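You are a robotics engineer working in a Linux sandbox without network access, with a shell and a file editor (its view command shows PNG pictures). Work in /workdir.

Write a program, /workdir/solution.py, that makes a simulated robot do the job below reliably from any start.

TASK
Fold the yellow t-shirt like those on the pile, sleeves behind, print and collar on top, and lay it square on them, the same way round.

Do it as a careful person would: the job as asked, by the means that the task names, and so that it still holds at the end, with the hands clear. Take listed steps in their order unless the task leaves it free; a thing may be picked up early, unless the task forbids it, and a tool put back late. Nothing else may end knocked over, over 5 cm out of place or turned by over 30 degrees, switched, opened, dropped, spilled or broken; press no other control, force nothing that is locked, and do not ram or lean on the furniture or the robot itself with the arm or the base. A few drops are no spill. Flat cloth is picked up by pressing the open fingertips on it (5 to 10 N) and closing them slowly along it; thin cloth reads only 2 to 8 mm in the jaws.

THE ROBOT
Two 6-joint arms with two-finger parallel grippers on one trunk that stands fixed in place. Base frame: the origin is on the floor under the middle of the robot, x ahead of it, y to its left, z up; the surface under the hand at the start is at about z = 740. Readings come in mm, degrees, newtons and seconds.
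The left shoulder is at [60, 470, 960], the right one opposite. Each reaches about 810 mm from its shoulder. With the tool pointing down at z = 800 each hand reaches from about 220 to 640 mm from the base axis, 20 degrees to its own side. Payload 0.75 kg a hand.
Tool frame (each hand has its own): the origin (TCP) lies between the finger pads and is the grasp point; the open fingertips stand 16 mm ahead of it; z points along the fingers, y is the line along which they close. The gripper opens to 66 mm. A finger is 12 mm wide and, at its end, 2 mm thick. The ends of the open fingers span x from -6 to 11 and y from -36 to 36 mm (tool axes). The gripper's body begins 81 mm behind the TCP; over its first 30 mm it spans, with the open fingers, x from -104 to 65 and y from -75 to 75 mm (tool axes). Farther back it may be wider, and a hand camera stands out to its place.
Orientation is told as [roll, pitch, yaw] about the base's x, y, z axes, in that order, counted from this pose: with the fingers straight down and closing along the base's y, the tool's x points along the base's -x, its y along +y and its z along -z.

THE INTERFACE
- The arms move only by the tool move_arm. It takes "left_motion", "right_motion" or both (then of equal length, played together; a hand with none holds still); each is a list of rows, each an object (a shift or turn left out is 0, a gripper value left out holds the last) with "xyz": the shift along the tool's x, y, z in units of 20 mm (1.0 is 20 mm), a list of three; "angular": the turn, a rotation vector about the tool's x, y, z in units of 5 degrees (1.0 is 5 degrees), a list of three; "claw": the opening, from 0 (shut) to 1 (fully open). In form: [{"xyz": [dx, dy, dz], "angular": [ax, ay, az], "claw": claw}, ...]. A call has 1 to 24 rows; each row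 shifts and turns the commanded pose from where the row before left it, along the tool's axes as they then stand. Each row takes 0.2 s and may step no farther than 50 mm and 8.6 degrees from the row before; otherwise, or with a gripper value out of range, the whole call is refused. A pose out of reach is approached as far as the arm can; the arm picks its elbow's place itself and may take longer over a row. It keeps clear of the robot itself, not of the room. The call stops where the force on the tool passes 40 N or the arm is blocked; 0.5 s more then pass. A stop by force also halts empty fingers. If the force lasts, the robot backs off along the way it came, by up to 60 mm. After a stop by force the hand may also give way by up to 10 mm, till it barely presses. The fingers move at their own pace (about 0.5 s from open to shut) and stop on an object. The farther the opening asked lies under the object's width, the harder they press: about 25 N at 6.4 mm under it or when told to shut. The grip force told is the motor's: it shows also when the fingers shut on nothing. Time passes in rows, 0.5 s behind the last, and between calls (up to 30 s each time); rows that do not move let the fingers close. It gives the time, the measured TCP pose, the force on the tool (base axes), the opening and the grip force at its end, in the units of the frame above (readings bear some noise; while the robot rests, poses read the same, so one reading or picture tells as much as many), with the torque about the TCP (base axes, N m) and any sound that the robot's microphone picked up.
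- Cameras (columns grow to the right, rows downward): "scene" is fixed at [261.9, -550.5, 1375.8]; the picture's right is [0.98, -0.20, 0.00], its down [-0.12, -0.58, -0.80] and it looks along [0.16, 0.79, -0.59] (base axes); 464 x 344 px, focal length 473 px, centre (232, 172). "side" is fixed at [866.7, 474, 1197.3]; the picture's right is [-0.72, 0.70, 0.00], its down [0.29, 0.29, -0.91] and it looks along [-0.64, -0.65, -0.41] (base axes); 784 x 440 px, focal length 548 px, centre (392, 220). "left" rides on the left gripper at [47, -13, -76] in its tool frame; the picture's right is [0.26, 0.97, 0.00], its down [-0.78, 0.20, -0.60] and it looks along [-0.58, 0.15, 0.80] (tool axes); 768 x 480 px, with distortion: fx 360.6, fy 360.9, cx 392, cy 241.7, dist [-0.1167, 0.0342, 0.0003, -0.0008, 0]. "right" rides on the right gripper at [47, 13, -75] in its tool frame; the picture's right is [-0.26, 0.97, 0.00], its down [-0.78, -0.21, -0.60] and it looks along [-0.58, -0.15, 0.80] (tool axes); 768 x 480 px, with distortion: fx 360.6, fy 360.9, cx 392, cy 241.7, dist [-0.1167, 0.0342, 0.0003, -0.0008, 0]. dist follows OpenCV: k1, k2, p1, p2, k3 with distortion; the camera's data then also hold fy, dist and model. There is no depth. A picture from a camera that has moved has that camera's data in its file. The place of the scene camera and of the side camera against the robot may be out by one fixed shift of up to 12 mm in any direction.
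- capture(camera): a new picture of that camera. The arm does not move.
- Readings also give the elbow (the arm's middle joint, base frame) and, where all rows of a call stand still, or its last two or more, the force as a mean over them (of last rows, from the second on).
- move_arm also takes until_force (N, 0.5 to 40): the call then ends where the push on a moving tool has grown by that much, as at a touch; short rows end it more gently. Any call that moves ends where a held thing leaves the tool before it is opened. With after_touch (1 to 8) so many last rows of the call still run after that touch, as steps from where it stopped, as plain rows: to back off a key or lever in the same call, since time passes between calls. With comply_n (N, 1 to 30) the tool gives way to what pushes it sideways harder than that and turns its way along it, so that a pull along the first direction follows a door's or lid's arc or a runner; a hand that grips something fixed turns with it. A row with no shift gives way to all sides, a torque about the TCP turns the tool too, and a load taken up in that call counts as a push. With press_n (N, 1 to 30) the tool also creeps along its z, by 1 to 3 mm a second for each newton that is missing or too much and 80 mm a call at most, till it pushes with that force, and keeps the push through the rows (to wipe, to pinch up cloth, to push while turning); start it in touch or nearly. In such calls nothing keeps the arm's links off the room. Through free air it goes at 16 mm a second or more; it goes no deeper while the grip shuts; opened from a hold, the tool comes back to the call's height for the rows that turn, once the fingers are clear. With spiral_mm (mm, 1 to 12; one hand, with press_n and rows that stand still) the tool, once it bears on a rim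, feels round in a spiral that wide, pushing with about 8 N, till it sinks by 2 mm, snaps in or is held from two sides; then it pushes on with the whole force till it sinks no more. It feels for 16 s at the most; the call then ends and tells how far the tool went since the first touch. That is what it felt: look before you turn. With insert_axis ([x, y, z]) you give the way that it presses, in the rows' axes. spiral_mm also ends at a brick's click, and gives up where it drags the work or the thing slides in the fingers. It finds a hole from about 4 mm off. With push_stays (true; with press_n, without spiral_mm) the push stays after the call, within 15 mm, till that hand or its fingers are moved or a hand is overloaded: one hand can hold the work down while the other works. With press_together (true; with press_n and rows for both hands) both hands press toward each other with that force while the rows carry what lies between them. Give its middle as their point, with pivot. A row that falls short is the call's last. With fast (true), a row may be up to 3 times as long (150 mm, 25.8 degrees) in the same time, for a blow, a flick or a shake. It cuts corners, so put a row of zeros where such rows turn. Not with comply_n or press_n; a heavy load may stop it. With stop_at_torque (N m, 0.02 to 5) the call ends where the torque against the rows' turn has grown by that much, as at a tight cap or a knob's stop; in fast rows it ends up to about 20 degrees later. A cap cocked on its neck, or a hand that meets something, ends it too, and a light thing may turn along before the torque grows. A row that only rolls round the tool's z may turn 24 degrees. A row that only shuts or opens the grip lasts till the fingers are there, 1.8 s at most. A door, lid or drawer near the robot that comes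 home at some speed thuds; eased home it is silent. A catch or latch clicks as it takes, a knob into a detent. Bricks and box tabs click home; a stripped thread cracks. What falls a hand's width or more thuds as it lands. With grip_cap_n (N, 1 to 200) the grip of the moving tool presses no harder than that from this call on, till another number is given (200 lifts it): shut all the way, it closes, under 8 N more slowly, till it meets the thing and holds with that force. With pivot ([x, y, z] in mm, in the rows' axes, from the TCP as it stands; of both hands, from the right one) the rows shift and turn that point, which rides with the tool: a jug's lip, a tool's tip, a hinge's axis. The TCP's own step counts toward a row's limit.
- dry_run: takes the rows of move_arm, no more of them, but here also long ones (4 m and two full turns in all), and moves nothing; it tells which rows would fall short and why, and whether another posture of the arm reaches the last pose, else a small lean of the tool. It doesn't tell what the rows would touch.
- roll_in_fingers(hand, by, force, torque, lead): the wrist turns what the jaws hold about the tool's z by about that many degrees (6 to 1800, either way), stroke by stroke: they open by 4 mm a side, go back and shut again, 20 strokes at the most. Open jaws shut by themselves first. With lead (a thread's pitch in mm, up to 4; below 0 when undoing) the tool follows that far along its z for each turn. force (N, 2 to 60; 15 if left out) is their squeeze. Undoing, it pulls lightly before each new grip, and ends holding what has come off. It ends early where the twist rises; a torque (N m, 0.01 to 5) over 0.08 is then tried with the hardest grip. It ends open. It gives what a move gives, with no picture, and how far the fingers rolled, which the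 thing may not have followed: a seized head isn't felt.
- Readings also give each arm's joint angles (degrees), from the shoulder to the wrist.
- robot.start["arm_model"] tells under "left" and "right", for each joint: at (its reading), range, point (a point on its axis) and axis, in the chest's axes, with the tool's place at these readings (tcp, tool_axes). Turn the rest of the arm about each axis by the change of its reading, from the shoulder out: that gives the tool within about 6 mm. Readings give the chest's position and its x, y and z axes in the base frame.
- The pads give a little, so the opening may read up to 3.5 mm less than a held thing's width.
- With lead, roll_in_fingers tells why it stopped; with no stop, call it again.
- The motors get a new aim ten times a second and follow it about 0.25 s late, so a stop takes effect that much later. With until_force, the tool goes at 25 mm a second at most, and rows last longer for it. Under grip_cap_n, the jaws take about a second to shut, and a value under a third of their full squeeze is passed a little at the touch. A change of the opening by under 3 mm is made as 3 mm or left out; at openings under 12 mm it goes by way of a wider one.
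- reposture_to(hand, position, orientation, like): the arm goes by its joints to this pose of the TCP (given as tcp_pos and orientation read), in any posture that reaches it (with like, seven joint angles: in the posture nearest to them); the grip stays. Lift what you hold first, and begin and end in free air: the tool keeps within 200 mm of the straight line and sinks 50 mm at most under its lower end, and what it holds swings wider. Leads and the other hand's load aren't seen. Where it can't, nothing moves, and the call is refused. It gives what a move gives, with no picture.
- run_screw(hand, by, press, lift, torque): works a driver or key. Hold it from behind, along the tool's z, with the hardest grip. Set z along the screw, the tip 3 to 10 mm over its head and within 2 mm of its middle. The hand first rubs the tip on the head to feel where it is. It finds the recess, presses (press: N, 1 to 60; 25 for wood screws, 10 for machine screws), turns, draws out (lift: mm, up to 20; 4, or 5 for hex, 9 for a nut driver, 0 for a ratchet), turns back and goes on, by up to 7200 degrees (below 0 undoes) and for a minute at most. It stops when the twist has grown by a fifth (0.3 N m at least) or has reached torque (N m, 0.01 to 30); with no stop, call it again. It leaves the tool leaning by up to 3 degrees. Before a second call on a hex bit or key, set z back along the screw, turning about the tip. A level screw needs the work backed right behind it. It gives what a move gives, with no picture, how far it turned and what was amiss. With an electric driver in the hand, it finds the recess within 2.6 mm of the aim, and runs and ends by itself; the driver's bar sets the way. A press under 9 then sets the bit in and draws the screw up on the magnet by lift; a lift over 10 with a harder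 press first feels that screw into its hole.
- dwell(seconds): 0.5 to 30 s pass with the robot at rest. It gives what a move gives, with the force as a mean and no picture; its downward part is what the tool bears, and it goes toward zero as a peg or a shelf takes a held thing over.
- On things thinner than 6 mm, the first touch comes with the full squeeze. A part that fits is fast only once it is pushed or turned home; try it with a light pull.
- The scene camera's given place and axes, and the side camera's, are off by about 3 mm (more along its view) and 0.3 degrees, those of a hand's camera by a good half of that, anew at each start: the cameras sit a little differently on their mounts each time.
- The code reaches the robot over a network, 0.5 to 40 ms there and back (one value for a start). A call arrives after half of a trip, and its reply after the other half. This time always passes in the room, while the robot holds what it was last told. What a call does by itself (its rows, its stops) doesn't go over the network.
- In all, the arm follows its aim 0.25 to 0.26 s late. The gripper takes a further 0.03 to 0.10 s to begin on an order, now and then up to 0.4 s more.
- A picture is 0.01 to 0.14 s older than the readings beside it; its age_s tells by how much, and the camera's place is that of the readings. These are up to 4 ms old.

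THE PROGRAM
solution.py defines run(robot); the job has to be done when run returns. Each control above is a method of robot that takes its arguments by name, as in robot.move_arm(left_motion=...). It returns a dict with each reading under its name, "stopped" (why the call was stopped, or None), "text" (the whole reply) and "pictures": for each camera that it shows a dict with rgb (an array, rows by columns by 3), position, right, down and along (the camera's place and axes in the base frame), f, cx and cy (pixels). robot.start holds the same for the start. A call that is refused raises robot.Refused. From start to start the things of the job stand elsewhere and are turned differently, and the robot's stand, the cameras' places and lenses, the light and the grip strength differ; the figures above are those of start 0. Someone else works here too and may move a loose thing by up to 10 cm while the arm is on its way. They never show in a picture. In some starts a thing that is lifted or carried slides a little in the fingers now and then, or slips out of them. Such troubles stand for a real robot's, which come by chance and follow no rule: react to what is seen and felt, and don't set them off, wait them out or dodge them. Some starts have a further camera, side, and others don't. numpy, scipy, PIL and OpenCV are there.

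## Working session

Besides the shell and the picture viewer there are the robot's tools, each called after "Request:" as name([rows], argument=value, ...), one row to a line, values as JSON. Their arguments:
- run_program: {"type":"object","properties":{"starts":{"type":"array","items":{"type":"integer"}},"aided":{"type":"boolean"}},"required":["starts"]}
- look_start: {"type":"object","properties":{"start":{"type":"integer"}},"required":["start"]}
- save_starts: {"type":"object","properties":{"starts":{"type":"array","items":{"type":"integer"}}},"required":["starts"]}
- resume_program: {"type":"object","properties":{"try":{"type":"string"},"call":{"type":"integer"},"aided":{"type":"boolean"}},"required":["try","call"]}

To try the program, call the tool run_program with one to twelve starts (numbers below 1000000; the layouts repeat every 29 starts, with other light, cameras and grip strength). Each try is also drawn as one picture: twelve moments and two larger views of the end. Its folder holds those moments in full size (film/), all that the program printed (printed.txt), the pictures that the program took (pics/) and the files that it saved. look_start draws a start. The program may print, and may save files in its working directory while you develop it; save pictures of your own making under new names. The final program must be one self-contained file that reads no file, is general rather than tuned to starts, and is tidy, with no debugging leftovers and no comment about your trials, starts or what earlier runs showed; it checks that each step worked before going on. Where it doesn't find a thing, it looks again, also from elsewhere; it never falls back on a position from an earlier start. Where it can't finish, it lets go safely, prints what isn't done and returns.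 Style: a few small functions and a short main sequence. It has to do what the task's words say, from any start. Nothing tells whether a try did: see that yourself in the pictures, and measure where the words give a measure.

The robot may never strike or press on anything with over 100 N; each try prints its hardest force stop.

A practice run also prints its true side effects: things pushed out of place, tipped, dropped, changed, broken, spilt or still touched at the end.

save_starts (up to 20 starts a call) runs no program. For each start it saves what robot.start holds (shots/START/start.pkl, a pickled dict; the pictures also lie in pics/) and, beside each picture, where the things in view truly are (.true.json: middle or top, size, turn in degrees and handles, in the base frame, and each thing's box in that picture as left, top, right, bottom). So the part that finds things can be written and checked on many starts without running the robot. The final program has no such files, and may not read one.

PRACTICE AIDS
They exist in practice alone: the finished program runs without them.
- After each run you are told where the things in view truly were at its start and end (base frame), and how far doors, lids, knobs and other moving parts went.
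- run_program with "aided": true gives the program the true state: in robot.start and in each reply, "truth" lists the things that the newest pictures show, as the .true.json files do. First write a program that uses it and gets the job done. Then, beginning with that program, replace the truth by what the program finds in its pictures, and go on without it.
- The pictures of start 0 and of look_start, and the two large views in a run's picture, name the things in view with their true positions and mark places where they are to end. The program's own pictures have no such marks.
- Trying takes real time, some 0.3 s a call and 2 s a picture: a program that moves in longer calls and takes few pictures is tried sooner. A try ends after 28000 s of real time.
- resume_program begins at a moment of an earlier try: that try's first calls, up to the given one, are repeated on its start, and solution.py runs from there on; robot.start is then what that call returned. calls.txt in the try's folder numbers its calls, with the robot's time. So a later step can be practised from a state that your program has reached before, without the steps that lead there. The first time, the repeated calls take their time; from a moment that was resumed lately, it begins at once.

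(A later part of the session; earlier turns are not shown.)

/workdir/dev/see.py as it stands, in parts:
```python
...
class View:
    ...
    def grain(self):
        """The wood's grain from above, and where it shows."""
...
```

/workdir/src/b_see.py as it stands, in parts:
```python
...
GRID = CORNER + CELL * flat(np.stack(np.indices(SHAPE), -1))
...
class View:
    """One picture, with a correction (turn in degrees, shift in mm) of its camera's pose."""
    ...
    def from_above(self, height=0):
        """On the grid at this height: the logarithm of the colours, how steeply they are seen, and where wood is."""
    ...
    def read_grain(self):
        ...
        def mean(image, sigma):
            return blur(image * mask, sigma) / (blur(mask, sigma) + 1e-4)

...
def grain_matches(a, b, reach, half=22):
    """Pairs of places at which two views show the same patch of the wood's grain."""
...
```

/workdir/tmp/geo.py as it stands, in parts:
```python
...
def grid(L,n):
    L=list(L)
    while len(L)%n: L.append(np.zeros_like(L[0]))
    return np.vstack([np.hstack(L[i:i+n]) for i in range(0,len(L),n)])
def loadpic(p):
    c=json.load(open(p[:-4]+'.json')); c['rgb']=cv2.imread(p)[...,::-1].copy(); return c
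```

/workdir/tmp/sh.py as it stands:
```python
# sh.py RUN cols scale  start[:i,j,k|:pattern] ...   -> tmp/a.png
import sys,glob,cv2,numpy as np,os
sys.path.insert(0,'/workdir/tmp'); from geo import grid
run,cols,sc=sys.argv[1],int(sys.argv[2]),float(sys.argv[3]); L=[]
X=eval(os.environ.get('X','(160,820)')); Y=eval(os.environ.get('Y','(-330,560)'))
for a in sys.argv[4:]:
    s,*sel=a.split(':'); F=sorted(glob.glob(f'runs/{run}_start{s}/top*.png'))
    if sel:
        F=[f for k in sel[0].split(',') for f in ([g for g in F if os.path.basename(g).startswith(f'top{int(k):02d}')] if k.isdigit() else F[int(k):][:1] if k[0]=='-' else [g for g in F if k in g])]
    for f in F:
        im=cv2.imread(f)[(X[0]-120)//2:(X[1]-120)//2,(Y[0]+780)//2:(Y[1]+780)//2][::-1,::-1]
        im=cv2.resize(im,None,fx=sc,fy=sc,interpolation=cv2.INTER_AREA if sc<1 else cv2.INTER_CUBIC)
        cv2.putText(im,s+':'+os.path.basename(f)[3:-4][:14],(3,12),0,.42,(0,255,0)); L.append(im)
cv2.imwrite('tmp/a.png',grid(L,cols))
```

View /workdir/tmp/a.png

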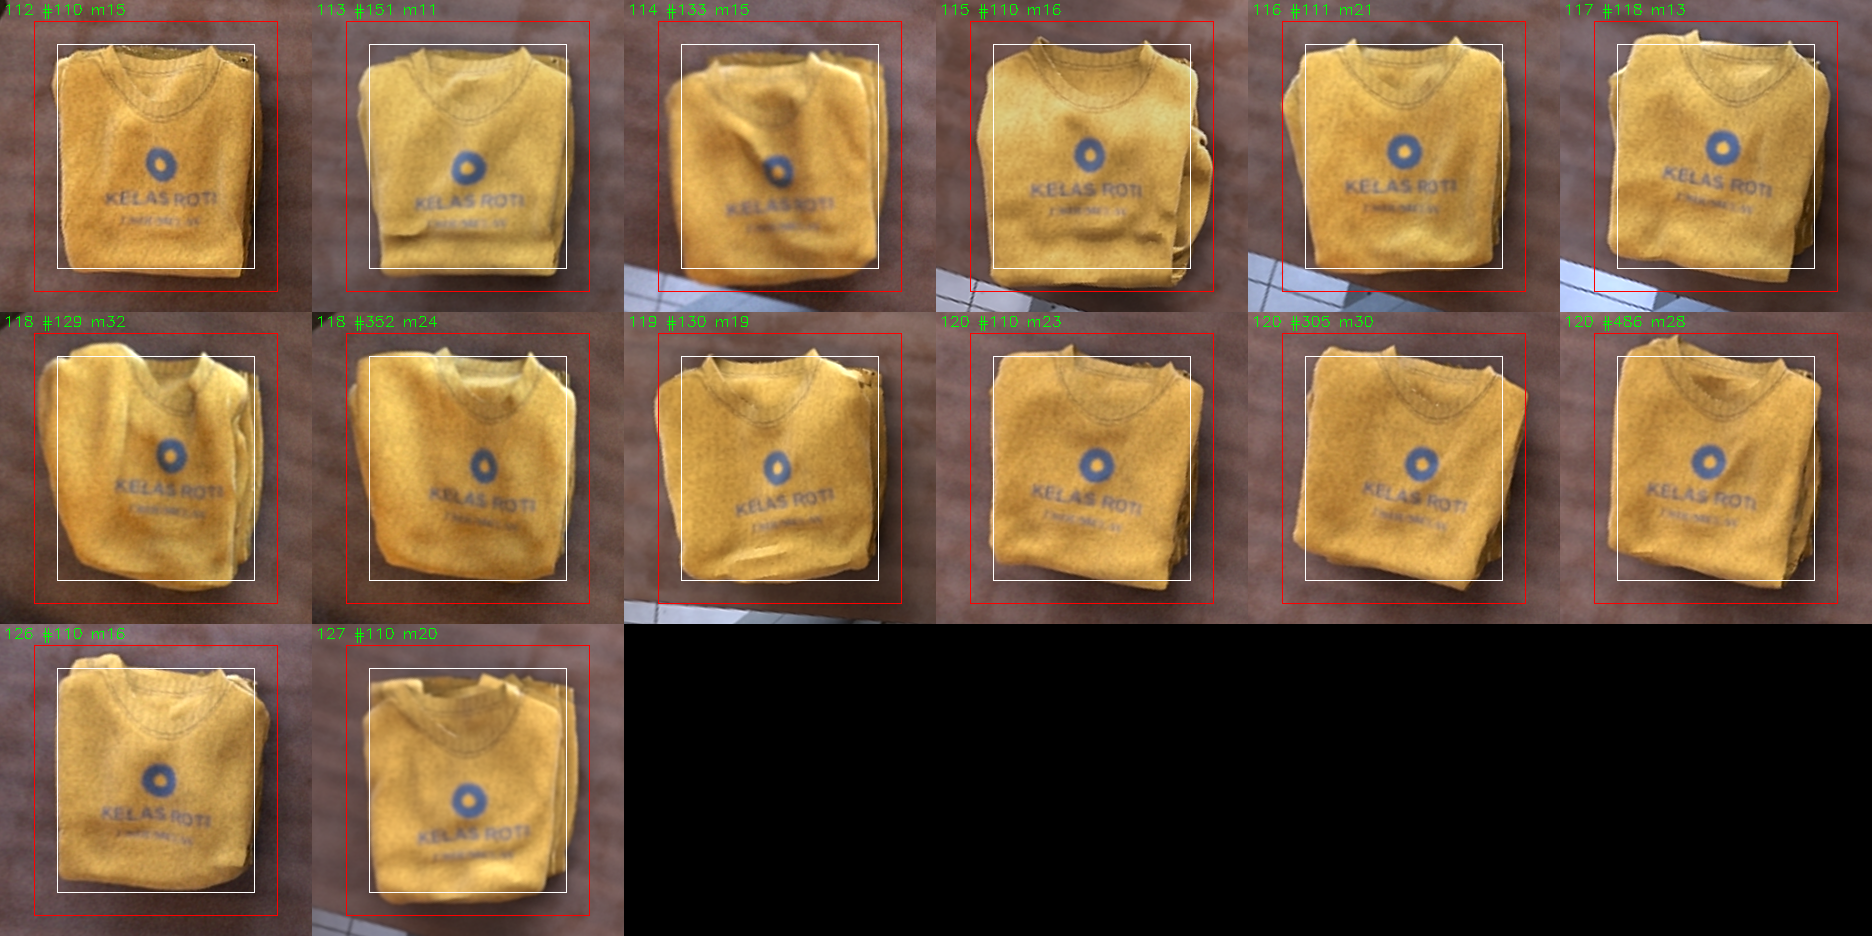

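```bash
cd /workdir; echo "        dip strip len | L: bx by w ex ey | R: bx by w ex ey | ring.re ring.im near far right left skew disp"; python3 tmp/reg.py 056 057 058; python3 tmp/sh.py 058 6 0.75 113:4,5 133:4,5,6,7,8 120:19,20 133:-1,-2,-3,-4,-5,-6,-7,-8,-9; grep LOOK runs/058_start133/log.txt | head -8 | cut -c1-220; grep LOOK runs/058_start120/log.txt | head -14 | cut -c1-220
```

```text
        dip strip len | L: bx by w ex ey | R: bx by w ex ey | ring.re ring.im near far right left skew disp
056:29     0  474  241   11  -57    4.3  -99   58   11   60    5.8  -93  -58   -1   -2 -123  119  -95  131    2    4
056:30     0  474  238    9  -59    6.1  -81   61   10   52    6.4  -84  -62   -3   -5 -135  128 -105  106   -8    9
056:30     0  465  211    9  -60    8.1  -77   61    9   55    6.4  -86  -60  -25  -20 -137  127 -105  106   -7    6
056:34     0  476  235   13  -58    5.8  -89   60   13   57    6.6  -83  -57    5    4 -117  133 -106  115   -5    8
056:35     0  481  244    8  -59    6.3  -81   61   12   59    7.8  -74  -59   22   -3 -104  138 -108  114    0    3
056:36     0  474  236   13  -58    6.0  -92   59   10   58    6.3  -86  -58   -4   -6 -120  125 -104  110   -3    7
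056:37     0  474  252   11  -59    5.1  -90   59   13   59    5.5  -87  -57   -1    1 -120  134 -104  116   -5    5
056:38     0  471  234   10  -58    2.4 -114   59    9   60    5.4  -98  -59   -3  -19 -125  125 -108  120   -2    9
056:40     0  471  242    7  -60    5.4  -90   57   12   57    5.7  -92  -61    9   -3 -115  136 -104  133    5    5
056:41     0  471  243   10  -59    5.9  -89   59   10   59    5.9  -85  -62    2    1 -117  128 -113  116   -1    5
056:47     0  473  229    9  -57    6.0  -94   62    6   62    6.0  -93  -70    4   -5 -124  122 -104  116   -1   11
056:77     0  475  236    9  -59    5.7  -93   61    5   63    4.9  -99  -59    8    5 -109  131 -104  125    2    5
057:100    0  472  228    8  -59    4.7 -100   58    6   59    7.0  -92  -62  -13   -3 -135  115 -110  125   -1   11
057:101    0  464  240   12  -58    3.4 -107   55    8   56    5.2  -97  -60  -12  -19 -133  117 -107  123   -1   12
057:102    0  474  232    9  -61    4.7 -102   56   11   58    4.9 -101  -62   -6  -11 -123  118 -103  117    2   15
057:103    0  468  233    6  -64    3.3 -109   56   12   57    4.3 -108  -60    4  -27 -116  131 -119  111    0    9
057:105    0  466  226    7  -58    6.2  -91   55    9   58    6.2  -93  -66   -2  -14 -125  112 -106  113    1   10
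057:106    0  477  234   10  -58    6.1  -84   55   15   59    7.0  -87  -62   26   -4 -108  134 -100  111   -0   10
057:107    0  472  238    8  -58    5.1  -95   54   13   60    6.2  -90  -63   -2  -15 -123  123 -113  117   -1    7
057:108    0  474  240    4  -54    6.0  -82   55   10   60    7.4  -78  -64   25   15 -116  133 -122  115    2    8
057:109    0  468  243    2  -57    6.2  -85   56   13   56    5.9  -89  -64   -7  -17 -128  116 -127  105   -1    4
057:110    0  472  251    9  -58    6.1  -80   54   12   61    5.7  -86  -65    5    6 -111  130 -110  102   -2   12
057:111    0  472  232    7  -57    5.8  -91   54   11   55    5.4  -95  -65  -11  -26 -128  119 -116  119    1    5
057:111    0  463  233    9  -54    5.1  -94   57   12   57    6.5  -86  -63    2  -22 -122  122 -119  113   -1    6
058:112    0  477  245    8  -57    5.3  -90   58   11   60    6.1  -89  -59   -7  -10 -130  117 -107  109   -0    6
058:113    0  470  239    6  -55    6.0  -88   56   12   60    6.0  -85  -64  -12   -7 -129  114 -104  116    1    8
058:114    0  468  232    7  -57    3.4 -114   57   10   60    3.8 -114  -66  -15   -5 -137  112 -105  120    4    9
058:115    0  476  238    5  -56    6.4  -87   57   12   56    7.0  -79  -65    3   -0 -139  123 -115  114    0    7
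058:116    0  474  235    6  -58    4.3 -103   54   10   57    6.1  -94  -63    6   -3 -127  124 -110  129    2    4
058:117    0  478  240   10  -60    5.0  -92   57    9   57    6.1  -88  -64    9  -11 -134  131 -105  113   -4    7
058:118    0  467  241   11  -57    2.5 -110   58    9   59    5.0 -101  -62   12  -22 -132  132  -97  125   -4    9
058:118    0  462  242    9  -59    3.2 -106   59   10   59    6.8  -87  -64    2  -22 -119  125 -108  126    1    9
058:119    0  472  251   23  -57    4.2  -95   58   12   59    6.6  -84  -62    1   -2 -123  123 -103  127    2   10
058:120    0  475  235   11  -59    6.5  -84   56   12   59    7.1  -79  -62    4   -7 -131  127 -119  108   -8    3
058:120    0  460  228    8  -61    7.1  -84   57   11   58    7.1  -82  -63    5  -22 -130  129 -131  108  -10    6
058:120    0  475  230   10  -59    7.5  -84   58    6   56    6.8  -81  -61    7    4 -129  139 -112  110  -10    9
058:126    0  471  244   11  -58    6.2  -89   55   14   60    4.7  -95  -60   -0  -10 -119  133 -114  107   -3   13
058:127    0  461  231    8  -57    5.9  -90   58   12   60    6.1  -90  -63  -22   -9 -132  113  -95  110    0   13
6s #5 LOOK 1 None fix [[0.08, 0.46, -0.1, 1.36, 2.53, -1.97]]
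8s #9 LOOK 2 lay_out fix [[-0.09, -0.05, 0.13, 1.12, 0.71, 1.52], [3.18, 1.26, 0.57, 8.6, 16.74, -19.4], [0.0, 0.0, 0.0, 0.0, 0.0, 0.0]]
25s #18 LOOK 3 spread fix [[3.4, 1.19, 0.56, 5.95, 13.01, -15.28]]
45s #29 LOOK 4 lay_out fix [[0.11, -0.64, -0.12, 0.27, -0.46, -0.97], [0.0, 0.0, 0.0, 0.0, 0.0, 0.0]]
70s #41 LOOK 5 fold_near_side fix [[0.02, -0.08, -0.0, -0.06, 0.39, 0.21], [3.49, 1.99, -1.19, 1.72, 2.09, -0.3], [0.0, 0.0, 0.0, 0.0, 0.0, 0.0]]
94s #53 LOOK 6 fold_near_side fix [[0.01, -0.08, 0.01, -0.49, 0.32, 0.43], [3.46, 1.9, -1.07, 1.94, 2.71, -0.38], [0.0, 0.0, 0.0, 0.0, 0.0, 0.0]]
119s #68 LOOK 7 fold_hem fix [[0.11, -0.01, -0.02, -1.02, 0.43, 1.37], [3.15, 1.36, 0.51, 4.61, 5.88, -3.35], [0.0, 0.0, 0.0, 0.0, 0.0, 0.0]]
157s #90 LOOK 8 None fix [[-0.07, 0.46, -0.05, 0.88, 0.93, -1.37]]
6s #5 LOOK 1 None fix [[0.28, -0.64, 1.77, -3.14, -2.51, -3.99]]
8s #9 LOOK 2 lay_out fix [[-2.54, -0.7, -2.11, -0.16, 1.6, -2.6], [0.35, -0.89, 1.39, -3.44, -4.22, 0.58], [0.02, -0.0, 0.02, 0.79, -3.33, -2.62]]
25s #18 LOOK 3 spread fix [[0.46, -0.88, 1.26, -3.25, -2.77, 0.73]]
48s #29 LOOK 4 lay_out fix [[-2.83, -1.27, -2.41, -0.79, 1.06, -4.55], [0.02, -0.0, 0.02, 0.79, -3.33, -2.62]]
67s #41 LOOK 5 fold_near_side fix [[-3.14, -1.14, -2.6, -0.28, 1.48, -6.35], [0.31, -0.83, 1.36, -0.19, -2.38, 1.23], [0.02, -0.0, 0.02, 0.79, -3.33, -2.62]]
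91s #53 LOOK 6 fold_near_side fix [[-3.41, -1.23, -2.86, -0.31, 2.14, -8.82], [0.4, -0.87, 1.33, -1.81, -3.45, 1.53], [0.02, -0.0, 0.02, 0.79, -3.33, -2.62]]
105s #64 LOOK 7 fold_hem fix [[-3.45, -1.21, -2.73, 0.23, 2.08, -8.81], [0.46, -0.94, 1.46, -1.33, -4.3, 1.05], [0.02, -0.0, 0.02, 0.79, -3.33, -2.62]]
123s #73 LOOK 8 stack fix [[0.12, -0.37, 1.96, -1.42, -1.61, -4.71]]
125s #76 LOOK 9 turn_shirt fix [[-2.4, -1.15, -2.11, -0.92, 1.2, -2.28], [0.02, -0.0, 0.02, 0.79, -3.33, -2.62]]
137s #84 LOOK 10 turn_shirt fix [[-2.36, -0.96, -2.17, 0.02, 1.09, -1.68], [0.02, -0.0, 0.02, 0.79, -3.33, -2.62]]
140s #86 LOOK 11 stack fix [[0.13, -0.5, 1.9, -1.72, -1.97, -5.44]]
150s #91 LOOK 12 slide_pile fix [[-0.04, -0.73, 2.09, -0.73, -2.49, -6.8]]
152s #94 LOOK 13 stack fix [[-2.45, -0.93, -2.07, -0.14, 0.91, -1.17], [0.02, -0.0, 0.02, 0.79, -3.33, -2.62]]
180s #110 LOOK 14 misfit fix [[-3.06, -1.1, -1.56, 4.83, -1.48, -8.55], [0.27, -0.67, 1.81, -1.73, -2.71, -1.57]]
```

View /workdir/tmp/a.png

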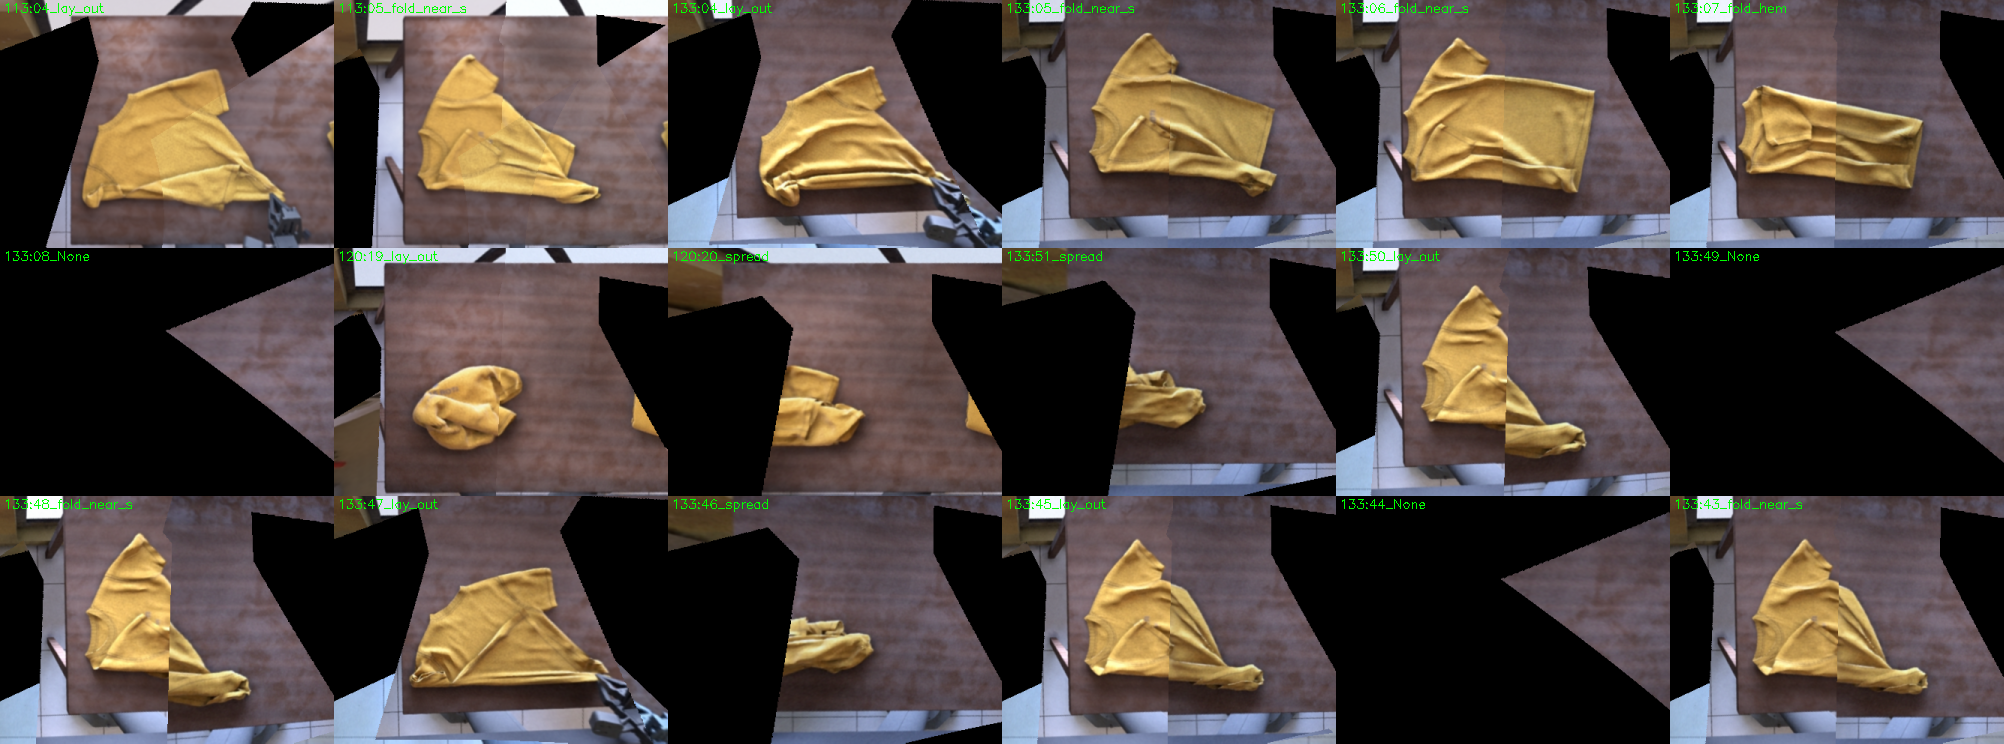

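```bash
cd /workdir; cat tmp/t7.py; cat tmp/geo.py | head -40; ls runs/058_start133/pics | head -12; for d in runs/055_start* runs/056_start* runs/057_start* runs/058_start*; do echo -n "${d:5} side=$(ls $d/pics/000_side.png 2>/dev/null | wc -l) "; grep "LOOK 2 \|LOOK 3 " $d/log.txt | grep lay_out | head -1 | cut -d' ' -f7- | cut -c1-170; done
```

```text
import sys,glob,re,numpy as np,cv2
sys.path.insert(0,'/workdir/tmp'); from geo import *
ns={}; exec(open('/workdir/src/a_move.py').read()+open('/workdir/src/b_see.py').read(),ns); globals().update({k:v for k,v in ns.items() if not k.startswith('__')})
def looks(d):
    full=open(d+'/log.txt').read(); caps=[int(l.split()[0]) for l in open(d+'/calls.txt') if 'capture' in l]
    F=[f for f in sorted(glob.glob(d+'/pics/*.png')) if '/000_' not in f]
    for m in re.finditer(r'#(\d+) LOOK (\d+) (\w+) fix (.*)',full):
        fixes=eval(m[4]); k=caps.index(int(m[1])); fs=F[k-len(fixes)+1:k+1]
        yield int(m[2]),m[3],[(f.split('_')[-1][:-4],f,x) for f,x in zip(fs,fixes)],full[:m.start()]
def views(spec): return [View(n,loadpic(f),x) for n,f,x in spec]
if __name__=='__main__':
  import pickle; out=[]
  for d in sorted(glob.glob('runs/055_*'))+sorted(glob.glob('runs/053_*')):
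    for k,step,spec,pre in looks(d):
        if step in('lay_out','spread') and len(spec)==3 and k>5:
            t=Top(views(spec),4,float(re.findall(r'left edge (\S+)',pre+'left edge 9999')[0])); c=re.findall(r'clear \w+ \(([^)]*)\) (\S+)',pre)[-1]; z=Frame(complex(c[0]),heading(float(c[1]))).local(GRID)
            P=patches(t.cloth&((abs(z.real)>148)|(abs(z.imag)>133))&(z.imag>-107)&(GRID.real<790),12000)
            if P: out.append((f'{d[5:8]}:{d.split("start")[1]}:{k}',P[0],cv2.imread(glob.glob(f'{d}/top{k:02d}*')[0])))
  pickle.dump(out,open('tmp/heaps.pkl','wb')); print(len(out))
import numpy as np,cv2,json
def project(cam,P):
    d=np.asarray(P,float)-np.asarray(cam['position'])
    z=d@np.asarray(cam['along']); zz=np.where(z>1,z,np.nan)
    x=d@np.asarray(cam['right'])/zz; y=d@np.asarray(cam['down'])/zz
    if 'dist' in cam:
        k1,k2,p1,p2,k3=cam['dist']; r=x*x+y*y; g=1+k1*r+k2*r*r
        g=np.where(r<2.5,g,np.nan)
        x,y=x*g+2*p1*x*y+p2*(r+2*x*x),y*g+p1*(r+2*y*y)+2*p2*x*y
    return np.stack([cam['f']*x+cam['cx'],cam.get('fy',cam['f'])*y+cam['cy']],-1)
def ortho(cam,z=740,res=3,X=(100,1000),Y=(-850,750)):
    xs=np.arange(X[1],X[0],-res);ys=np.arange(Y[1],Y[0],-res)
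    xx,yy=np.meshgrid(xs,ys,indexing='ij')
    uv=np.nan_to_num(project(cam,np.stack([xx,yy,np.full(xx.shape,z)],-1)),nan=-9).astype(np.float32)
    return cv2.remap(cam['rgb'],uv[...,0],uv[...,1],cv2.INTER_LINEAR)
def grid(L,n):
    L=list(L)
    while len(L)%n: L.append(np.zeros_like(L[0]))
    return np.vstack([np.hstack(L[i:i+n]) for i in range(0,len(L),n)])
def loadpic(p):
    c=json.load(open(p[:-4]+'.json')); c['rgb']=cv2.imread(p)[...,::-1].copy(); return c
000_left.json
000_left.png
000_right.json
000_right.png
000_scene.json
000_scene.png
000_side.json
000_side.png
002_left.json
002_left.png
003_right.json
003_right.png
055_start31 side=1 [[-1.0, -0.48, 3.21, 0.21, 0.85, 2.23], [1.37, 1.21, -1.99, -0.37, -1.24, 2.12], [-0.1, 0.09, -0.03, 2.12, -0.18, -4.39]]
055_start32 side=1 [[0.06, 1.14, -0.12, -2.05, 0.62, 1.03], [-1.25, -1.91, -1.46, -1.96, -4.11, 6.64], [-0.1, -0.01, 0.06, 0.25, 0.45, -9.17]]
055_start33 side=1 [[-2.38, -0.41, -1.68, 0.38, 1.44, -0.83], [0.62, -1.08, 1.98, -2.5, -7.21, 1.52], [-0.01, 0.0, 0.04, 2.71, -3.94, -2.63]]
055_start42 side=1 [[-0.06, 0.39, 0.24, 0.75, 0.14, 0.23], [0.5, -0.42, 0.15, -0.34, 2.87, -1.67], [-0.06, -0.06, 0.03, -0.27, -1.46, -2.61]]
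055_start48 side=1 [[-1.7, -2.08, 0.96, 2.48, 0.61, -1.28], [-2.2, -1.22, -0.98, 5.31, -2.34, -0.58], [0.01, -0.02, 0.11, -2.32, -0.23, -2.6]]
055_start49 side=1 [[-1.46, 1.64, -1.65, 3.24, -0.29, 0.56], [-2.61, -0.45, 2.81, 4.49, -3.06, -6.55], [-0.03, 0.02, -0.05, 0.11, -2.89, -0.71]]
055_start52 side=1 055_start53 side=1 [[0.06, 0.65, 1.31, -1.42, -1.24, 1.3], [0.62, 0.11, 2.27, -1.04, 3.01, 1.64], [-0.05, -0.05, -0.07, 0.66, -0.45, -4.5]]
055_start54 side=1 [[0.54, 0.17, 0.23, 1.5, -2.09, 0.57], [0.34, 1.46, -0.91, -1.27, -3.1, 1.57], [-0.25, 0.0, -0.04, 1.02, 1.7, -7.11]]
055_start55 side=1 [[-0.12, -0.14, 0.07, -1.76, -1.63, -0.42], [2.56, -0.82, -0.1, -7.37, 3.15, -0.34], [-0.12, 0.04, 0.0, 4.11, -0.99, -3.08]]
055_start56 side=1 055_start57 side=1 [[1.6, -3.19, 1.89, -1.41, -3.62, -0.98], [1.91, 0.28, 1.12, -4.51, 1.83, 1.87], [0.03, 0.07, -0.03, 3.04, -0.4, 1.97]]
056_start29 side=1 [[-0.16, 2.68, -0.27, -1.12, -0.18, 3.41], [-1.73, -0.68, 2.48, 0.71, -0.53, -2.09], [0.02, 0.04, 0.04, 3.89, -2.73, -5.24]]
056_start30 side=1 [[-1.19, 0.43, -1.84, -0.33, 0.59, -0.75], [1.38, 1.17, 4.15, -3.13, 3.05, 0.54], [-0.04, 0.0, 0.04, 1.66, 0.72, -3.46]]
056_start34 side=1 [[-2.04, 1.26, -0.05, 2.24, 2.06, 0.67], [-1.32, 0.92, -0.12, 0.14, -1.36, -3.43], [-0.02, 0.05, -0.24, -0.61, -2.55, -5.48]]
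056_start35 side=1 [[0.55, -2.27, 5.15, -0.49, -2.13, 1.26], [-1.61, -0.94, -2.08, -1.71, -1.29, -0.69], [0.08, 0.05, 0.02, -0.64, 0.81, -0.9]]
056_start36 side=1 [[-2.07, 1.48, -1.88, 1.48, 0.78, 0.25], [0.31, 0.55, -1.38, -2.07, 1.19, -0.33], [0.03, 0.01, 0.03, 2.31, -2.31, -1.37]]
056_start37 side=1 [[-1.58, 2.55, -1.38, 0.82, 0.82, -0.56], [-0.05, 1.19, -0.93, -2.71, 3.79, -2.66], [0.01, -0.03, -0.0, -0.89, -2.51, -1.85]]
056_start38 side=1 [[-0.84, 2.99, -1.71, 1.45, 0.4, 1.79], [2.45, 2.13, -2.19, -1.74, 1.4, 1.89], [-0.03, -0.03, -0.05, -1.49, -1.39, -4.91]]
056_start39 side=1 [[-0.44, 2.36, -0.26, 1.6, -0.23, -0.92], [1.22, -2.72, -1.54, -6.2, -2.52, 3.0], [-0.06, 0.06, -0.07, -1.67, 1.88, -2.52]]
056_start40 side=1 [[1.46, 0.01, -0.98, -1.19, -1.26, -0.53], [-1.95, -0.92, 1.62, 2.39, -0.29, -5.15], [-0.05, 0.06, 0.06, 0.47, -0.67, 0.14]]
056_start41 side=1 [[-0.52, 3.09, -2.88, -0.36, -0.15, 0.46], [2.07, -1.05, 1.24, -3.26, -2.87, 2.47], [0.02, -0.01, -0.01, 0.96, -0.82, -0.76]]
056_start47 side=1 [[0.64, -1.09, 1.88, 0.07, -0.69, 1.12], [-0.57, -0.86, 1.43, 0.04, -0.8, 2.11], [0.01, 0.11, -0.13, 2.82, 1.39, -0.93]]
056_start77 side=1 [[-2.02, -2.26, 1.12, 1.88, -0.15, -1.29], [-2.35, -0.96, -0.67, -1.2, -0.44, -1.12], [0.03, 0.04, 0.08, -5.17, 0.52, 2.02]]
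057_start100 side=1 [[-0.14, 0.73, 0.16, -2.15, -1.37, 0.13], [0.34, -0.06, 0.03, -1.19, 3.22, 3.54], [-0.14, 0.05, 0.01, 4.42, 0.57, -4.57]]
057_start101 side=1 [[-0.37, 2.13, 0.47, 0.15, 0.52, 1.71], [-0.72, 2.2, -2.49, -0.76, 3.52, -3.14], [-0.06, 0.03, 0.07, -0.34, -0.43, -2.14]]
057_start102 side=1 [[-0.71, 3.5, 0.47, -1.23, 3.73, 1.13], [-0.13, -2.37, -1.94, -1.52, 1.57, 1.31], [-0.09, -0.09, -0.05, 2.18, -3.97, -8.51]]
057_start103 side=1 [[-0.63, 3.85, -0.98, 1.03, 1.83, 0.97], [-0.36, -2.27, -0.75, -1.57, -2.94, -0.34], [-0.05, 0.01, -0.02, -0.17, -2.02, -5.45]]
057_start104 side=1 [[-2.13, 0.17, 0.87, -0.22, 0.5, 0.05], [1.9, 2.36, 0.69, -2.92, -1.07, -1.26], [0.03, 0.09, 0.04, -1.83, -4.68, 2.01]]
057_start105 side=1 [[0.35, -1.26, 1.88, -1.29, -1.18, 2.04], [-0.36, -1.0, 1.28, 0.31, -1.88, -0.6], [0.03, 0.06, 0.02, -1.09, 1.75, -0.32]]
057_start106 side=1 [[-1.7, -2.18, 1.02, 2.28, -2.74, -2.9], [-1.84, -1.48, -0.89, 0.83, -6.52, 1.6], [0.03, 0.07, -0.07, 1.94, 2.74, -1.11]]
057_start107 side=1 [[-1.58, 1.64, -1.72, 2.3, 0.17, -0.04], [-2.81, -0.34, 3.08, 2.18, -3.8, -4.19], [0.05, -0.06, -0.15, -1.93, -0.28, -0.93]]
057_start108 side=1 [[1.76, -3.21, -0.98, -1.57, -2.89, 0.73], [0.21, -0.76, -0.6, 0.46, 4.66, 2.34], [-0.01, 0.02, -0.01, 1.51, 0.18, 1.0]]
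057_start109 side=1 [[1.42, 1.72, -1.11, -0.69, -0.01, 2.58], [2.36, 0.27, -1.69, -6.38, 8.37, 2.87], [-0.14, -0.0, 0.14, 0.58, 0.71, -9.08]]
057_start110 side=1 057_start111 side=1 [[0.35, 0.74, 1.2, -0.3, -0.96, 2.76], [0.93, 0.05, 2.41, -0.18, 1.9, 2.24], [-0.31, 0.12, -0.18, 4.52, 2.49, -4.91]]
058_start112 side=1 [[0.22, 0.16, 0.28, -0.35, -0.53, 0.38], [0.52, 1.18, -1.04, -3.59, 1.5, -1.19], [0.01, -0.17, 0.04, 1.88, 3.84, -1.79]]
058_start113 side=1 [[-0.04, -0.16, 0.11, -3.05, -1.81, -1.06], [2.64, -0.71, -0.26, -8.7, -0.52, 4.21], [-0.06, 0.05, -0.03, 1.5, 1.84, -2.02]]
058_start114 side=1 058_start115 side=1 [[1.33, -3.26, 2.4, -0.6, -1.76, -0.68], [1.68, 0.71, 1.39, -5.48, 2.49, -0.01], [0.03, 0.09, -0.07, -0.27, 3.34, 1.37]]
058_start116 side=1 [[-0.43, 2.64, -0.24, 0.54, 3.0, 1.83], [-1.84, -0.66, 2.55, 4.35, -4.05, -1.46], [-0.05, 0.12, -0.09, -2.25, -3.13, -7.25]]
058_start117 side=1 [[-0.91, 0.62, -2.06, 1.96, -2.12, 0.55], [1.31, 1.31, 3.87, 2.65, 1.83, -4.43], [0.03, 0.11, 0.16, -0.64, 1.47, -1.38]]
058_start118 side=1 058_start119 side=1 [[-0.22, 1.18, 0.05, 0.68, 0.64, 1.55], [-1.4, -1.62, -1.55, 0.4, -2.25, -0.8], [-0.22, 0.03, 0.19, -1.88, -1.31, -6.61]]
058_start120 side=1 [[-2.54, -0.7, -2.11, -0.16, 1.6, -2.6], [0.35, -0.89, 1.39, -3.44, -4.22, 0.58], [0.02, -0.0, 0.02, 0.79, -3.33, -2.62]]
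058_start126 side=1 [[-0.83, 2.47, -0.56, 0.89, 2.74, 2.55], [0.98, -2.24, -1.21, -4.28, -3.32, 6.4], [-0.26, 0.04, -0.12, 0.91, -1.33, -5.08]]
058_start127 side=1 [[1.32, -0.13, -0.99, -1.25, -0.89, 1.07], [-1.83, -1.24, 1.38, -0.74, 1.18, -3.45], [-0.07, 0.06, 0.07, 1.92, -0.07, -1.13]]
058_start133 side=1 [[-0.09, -0.05, 0.13, 1.12, 0.71, 1.52], [3.18, 1.26, 0.57, 8.6, 16.74, -19.4], [0.0, 0.0, 0.0, 0.0, 0.0, 0.0]]
```

```bash
cd /workdir; for d in shots/*; do ls $d/pics/*side.png >/dev/null 2>&1 || echo "no side $d"; done; for d in runs/*; do [ -e $d/pics/000_scene.png ] && [ ! -e $d/pics/000_side.png ] && echo "no side $d"; done | head; cat > tmp/r1.py <<'E'
import sys; sys.path.insert(0,'/workdir/tmp'); from t7 import *
d=sys.argv[1]; F=sorted(glob.glob(d+'/pics/*.png')); H=[f for f in F if '/000_' not in f][:2]
V=[View(f.split('_')[-1][:-4],loadpic(f)) for f in [d+'/pics/000_scene.png',d+'/pics/000_side.png']+H]
for v in V: v.read_grain()
for i,a in enumerate(V):
    for j,b in enumerate(V):
        if j>i:
            p=grain_matches(a,b,40); print(i,j,len(p),np.round(p[:,1]-p[:,0])[:14] if len(p) else '')
L=[]
for v in V:
    c,st,w=v.from_above(); im=(np.clip(np.exp(c)-3,0,255)*(st>0)[...,None]).astype('u1')[::-1,::-1,::-1]
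    g=np.clip(128+50*v.grain[::-1,::-1],0,255).astype('u1')
    L+=[im,np.dstack([g[...,0]]*3),np.dstack([g[...,1]]*3)]
cv2.imwrite('tmp/a.png',cv2.resize(grid(L,3),None,fx=.9,fy=.9,interpolation=cv2.INTER_AREA))
E
python3 tmp/r1.py runs/058_start133
```

```text
0 1 0 
0 2 0 
0 3 0 
1 2 0 
1 3 0 
2 3 0 
```

View /workdir/tmp/a.png

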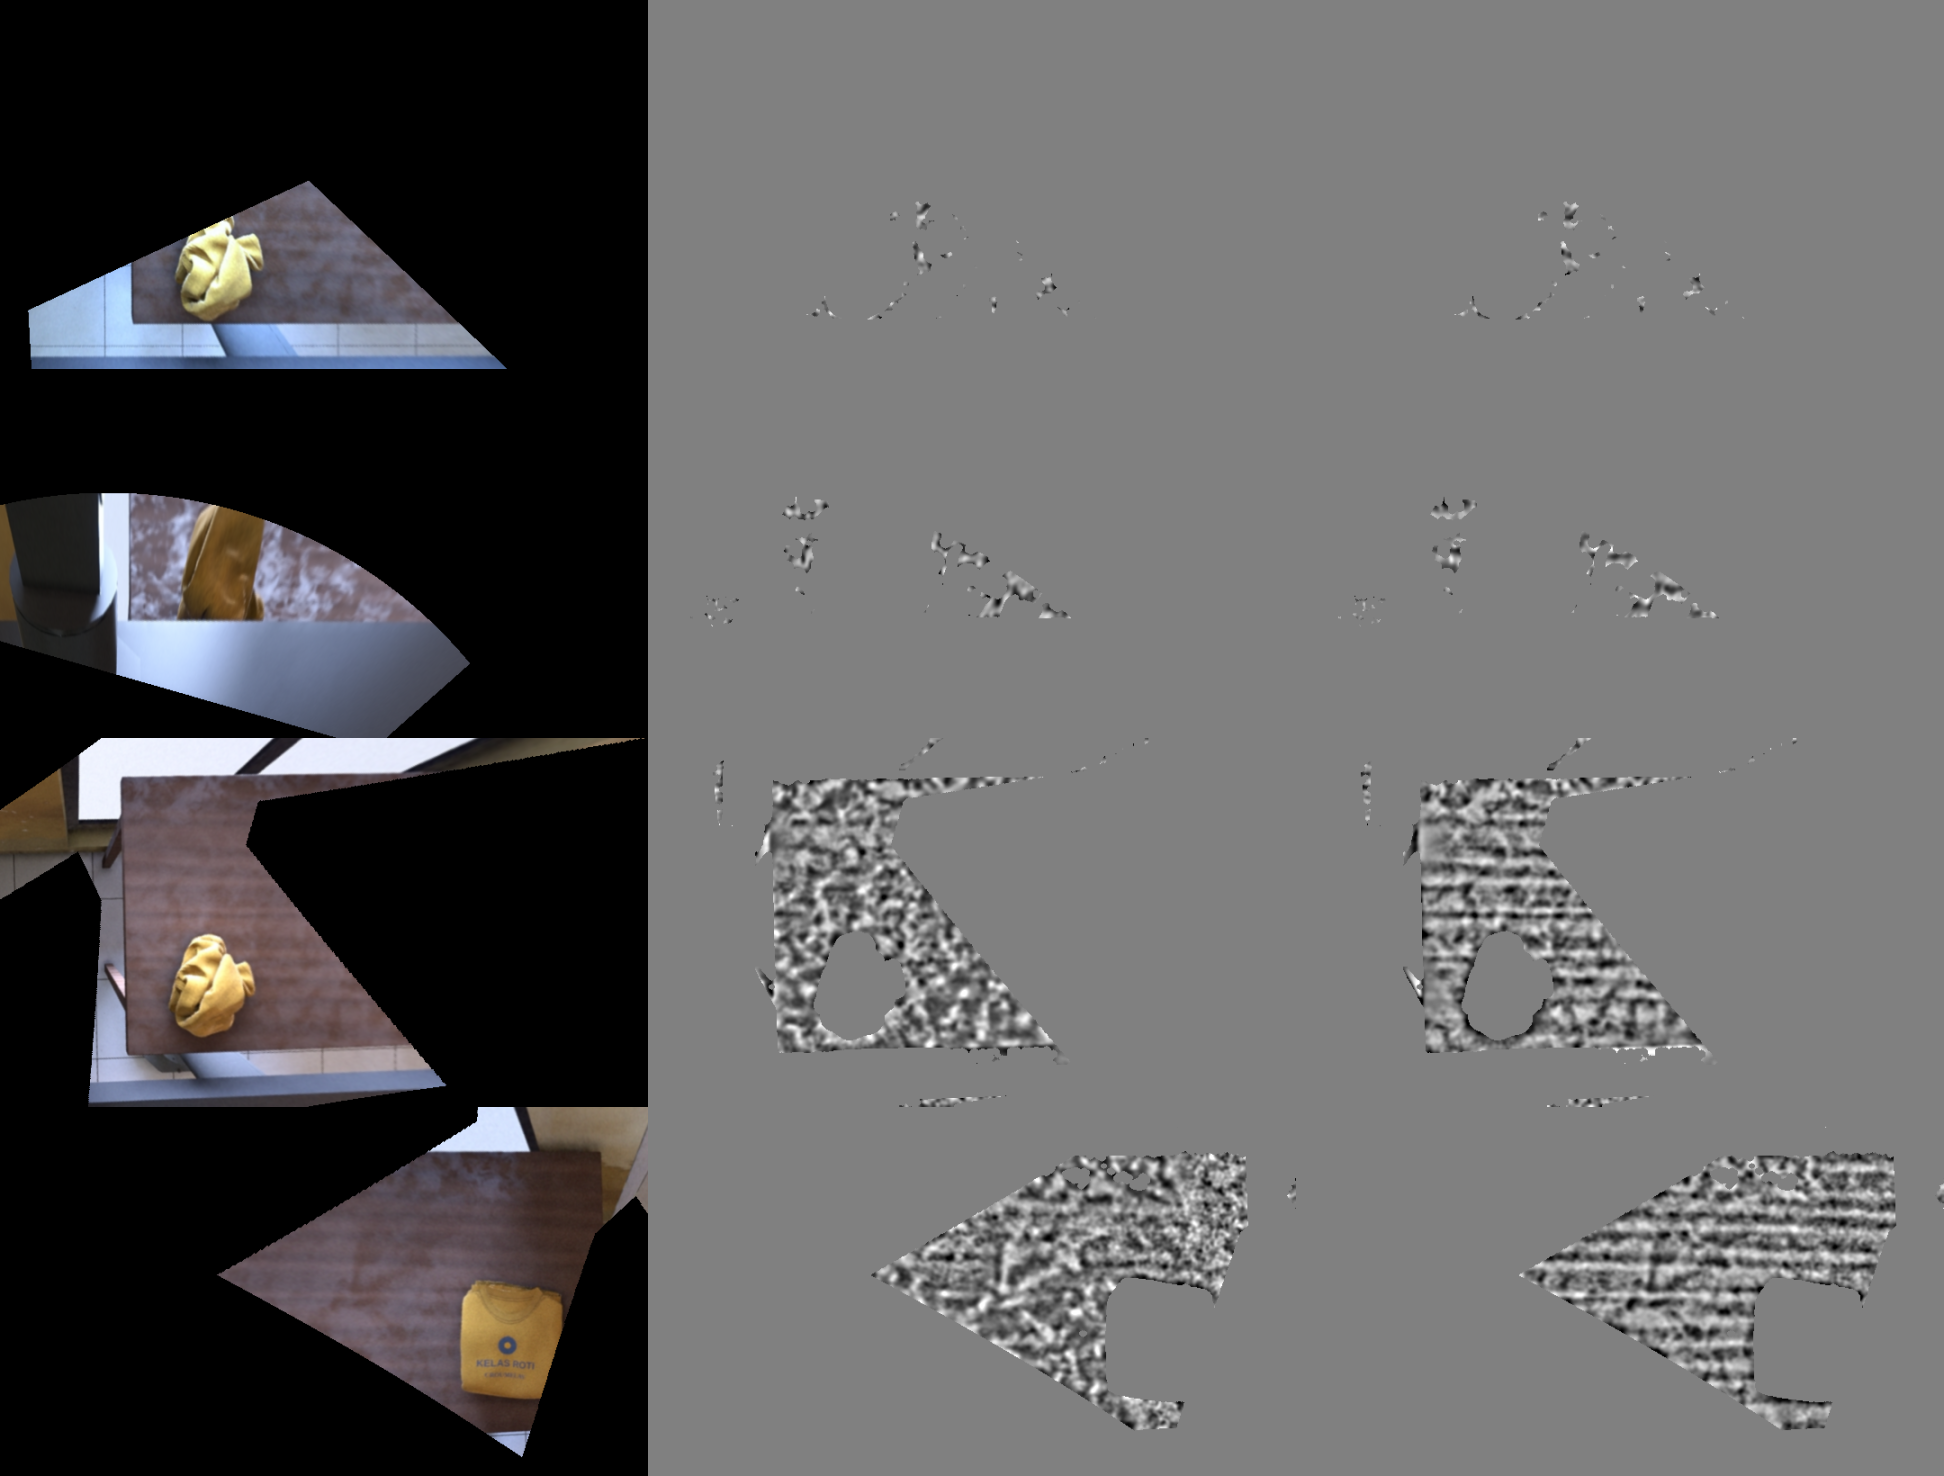

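```bash
cd /workdir; ls shots | wc -l; cat > tmp/r2.py <<'E'
import sys; sys.path.insert(0,'/workdir/tmp'); from t7 import *
import collections
R=collections.defaultdict(list)
T=(GRID.real>290)&(GRID.real<760)&(GRID.imag>-560)&(GRID.imag<330)
for d in sorted(glob.glob('runs/05[5-8]_*'))+sorted(glob.glob('shots/*')):
    F=sorted(glob.glob(d+'/pics/*.png')); H=[f for f in F if '/000_' not in f][:2]
    for f in [d+'/pics/000_scene.png',d+'/pics/000_side.png']+H:
        n=f.split('_')[-1][:-4]; v=View(n,loadpic(f)); c,st,w=v.from_above()
        red,yel=c[...,0]-c[...,1],c[...,1]-c[...,2]; m=T&(st>0)&(yel<.36)
        cl=T&(st>0)&(yel>.45)
        R[n].append((np.median(red[m]),np.median(yel[m]),np.median(c[m][:,1]),w[m].mean(),m.sum(),np.median(yel[cl]) if cl.any() else 0,d))
np.set_printoptions(precision=2,suppress=True,linewidth=200)
for n,r in R.items():
    a=np.array([x[:6] for x in r]); print(n,len(a)); print(np.percentile(a,[0,5,25,50,75,95,100],axis=0))
    print([(x[6][-8:],round(x[3],2)) for x in sorted(r,key=lambda x:x[3])[:8]])
E
python3 tmp/r2.py
```

```text
29
scene 77
[[    0.05    -0.1      4.14     0.22 14238.       0.49]
 [    0.16    -0.03     4.22     0.77 19596.8      0.53]
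 [    0.19     0.       4.44     0.92 30617.       0.56]
 [    0.22     0.02     4.56     0.95 46061.       0.61]
 [    0.25     0.05     4.67     0.97 63651.       0.64]
 [    0.3      0.09     4.82     0.99 84396.8      0.72]
 [    0.32     0.1      4.87     0.99 89632.       0.85]]
[('start133', np.float64(0.22)), ('_start31', np.float64(0.65)), ('_start33', np.float64(0.7)), ('shots/20', np.float64(0.7)), ('start119', np.float64(0.79)), ('shots/8', np.float64(0.79)), ('_start49', np.float64(0.79)), ('start104', np.float64(0.8))]
side 77
[[   -0.01    -0.15     4.02     0.21  2988.       0.5 ]
 [    0.08    -0.1      4.15     0.44 20638.8      0.52]
 [    0.17    -0.03     4.36     0.89 29913.       0.58]
 [    0.19    -0.       4.55     0.95 43225.       0.62]
 [    0.23     0.03     4.63     0.98 65073.       0.69]
 [    0.29     0.1      4.75     0.99 77753.2      0.77]
 [    0.37     0.13     4.86     0.99 83850.       0.82]]
[('start133', np.float64(0.21)), ('_start42', np.float64(0.28)), ('_start33', np.float64(0.29)), ('start120', np.float64(0.38)), ('start126', np.float64(0.45)), ('start110', np.float64(0.49)), ('_start37', np.float64(0.54)), ('shots/13', np.float64(0.56))]
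left 48
[[    0.15    -0.07     4.08     0.93 35735.       0.56]
 [    0.17    -0.02     4.28     0.94 35949.35     0.56]
 [    0.2     -0.       4.42     0.96 36588.75     0.58]
 [    0.22     0.02     4.53     0.98 37156.       0.6 ]
 [    0.24     0.04     4.63     0.98 38501.       0.64]
 [    0.28     0.07     4.75     0.99 39517.55     0.68]
 [    0.32     0.09     4.91     0.99 41224.       0.68]]
[('_start55', np.float64(0.93)), ('start104', np.float64(0.93)), ('_start34', np.float64(0.94)), ('_start36', np.float64(0.95)), ('start115', np.float64(0.95)), ('start108', np.float64(0.95)), ('_start52', np.float64(0.95)), ('start133', np.float64(0.96))]
right 48
[[    0.16    -0.08     4.03     0.9  40541.       0.59]
 [    0.18    -0.02     4.17     0.94 47141.65     0.61]
 [    0.22     0.02     4.33     0.97 48610.25     0.64]
 [    0.24     0.04     4.43     0.98 49255.5      0.67]
 [    0.27     0.06     4.54     0.98 50328.75     0.72]
 [    0.31     0.1      4.72     0.99 51888.35     0.8 ]
 [    0.32     0.13     4.83     0.99 53571.       0.98]]
[('start117', np.float64(0.9)), ('_start30', np.float64(0.91)), ('start106', np.float64(0.93)), ('_start77', np.float64(0.94)), ('_start48', np.float64(0.94)), ('start101', np.float64(0.95)), ('start105', np.float64(0.97)), ('_start42', np.float64(0.97))]
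```

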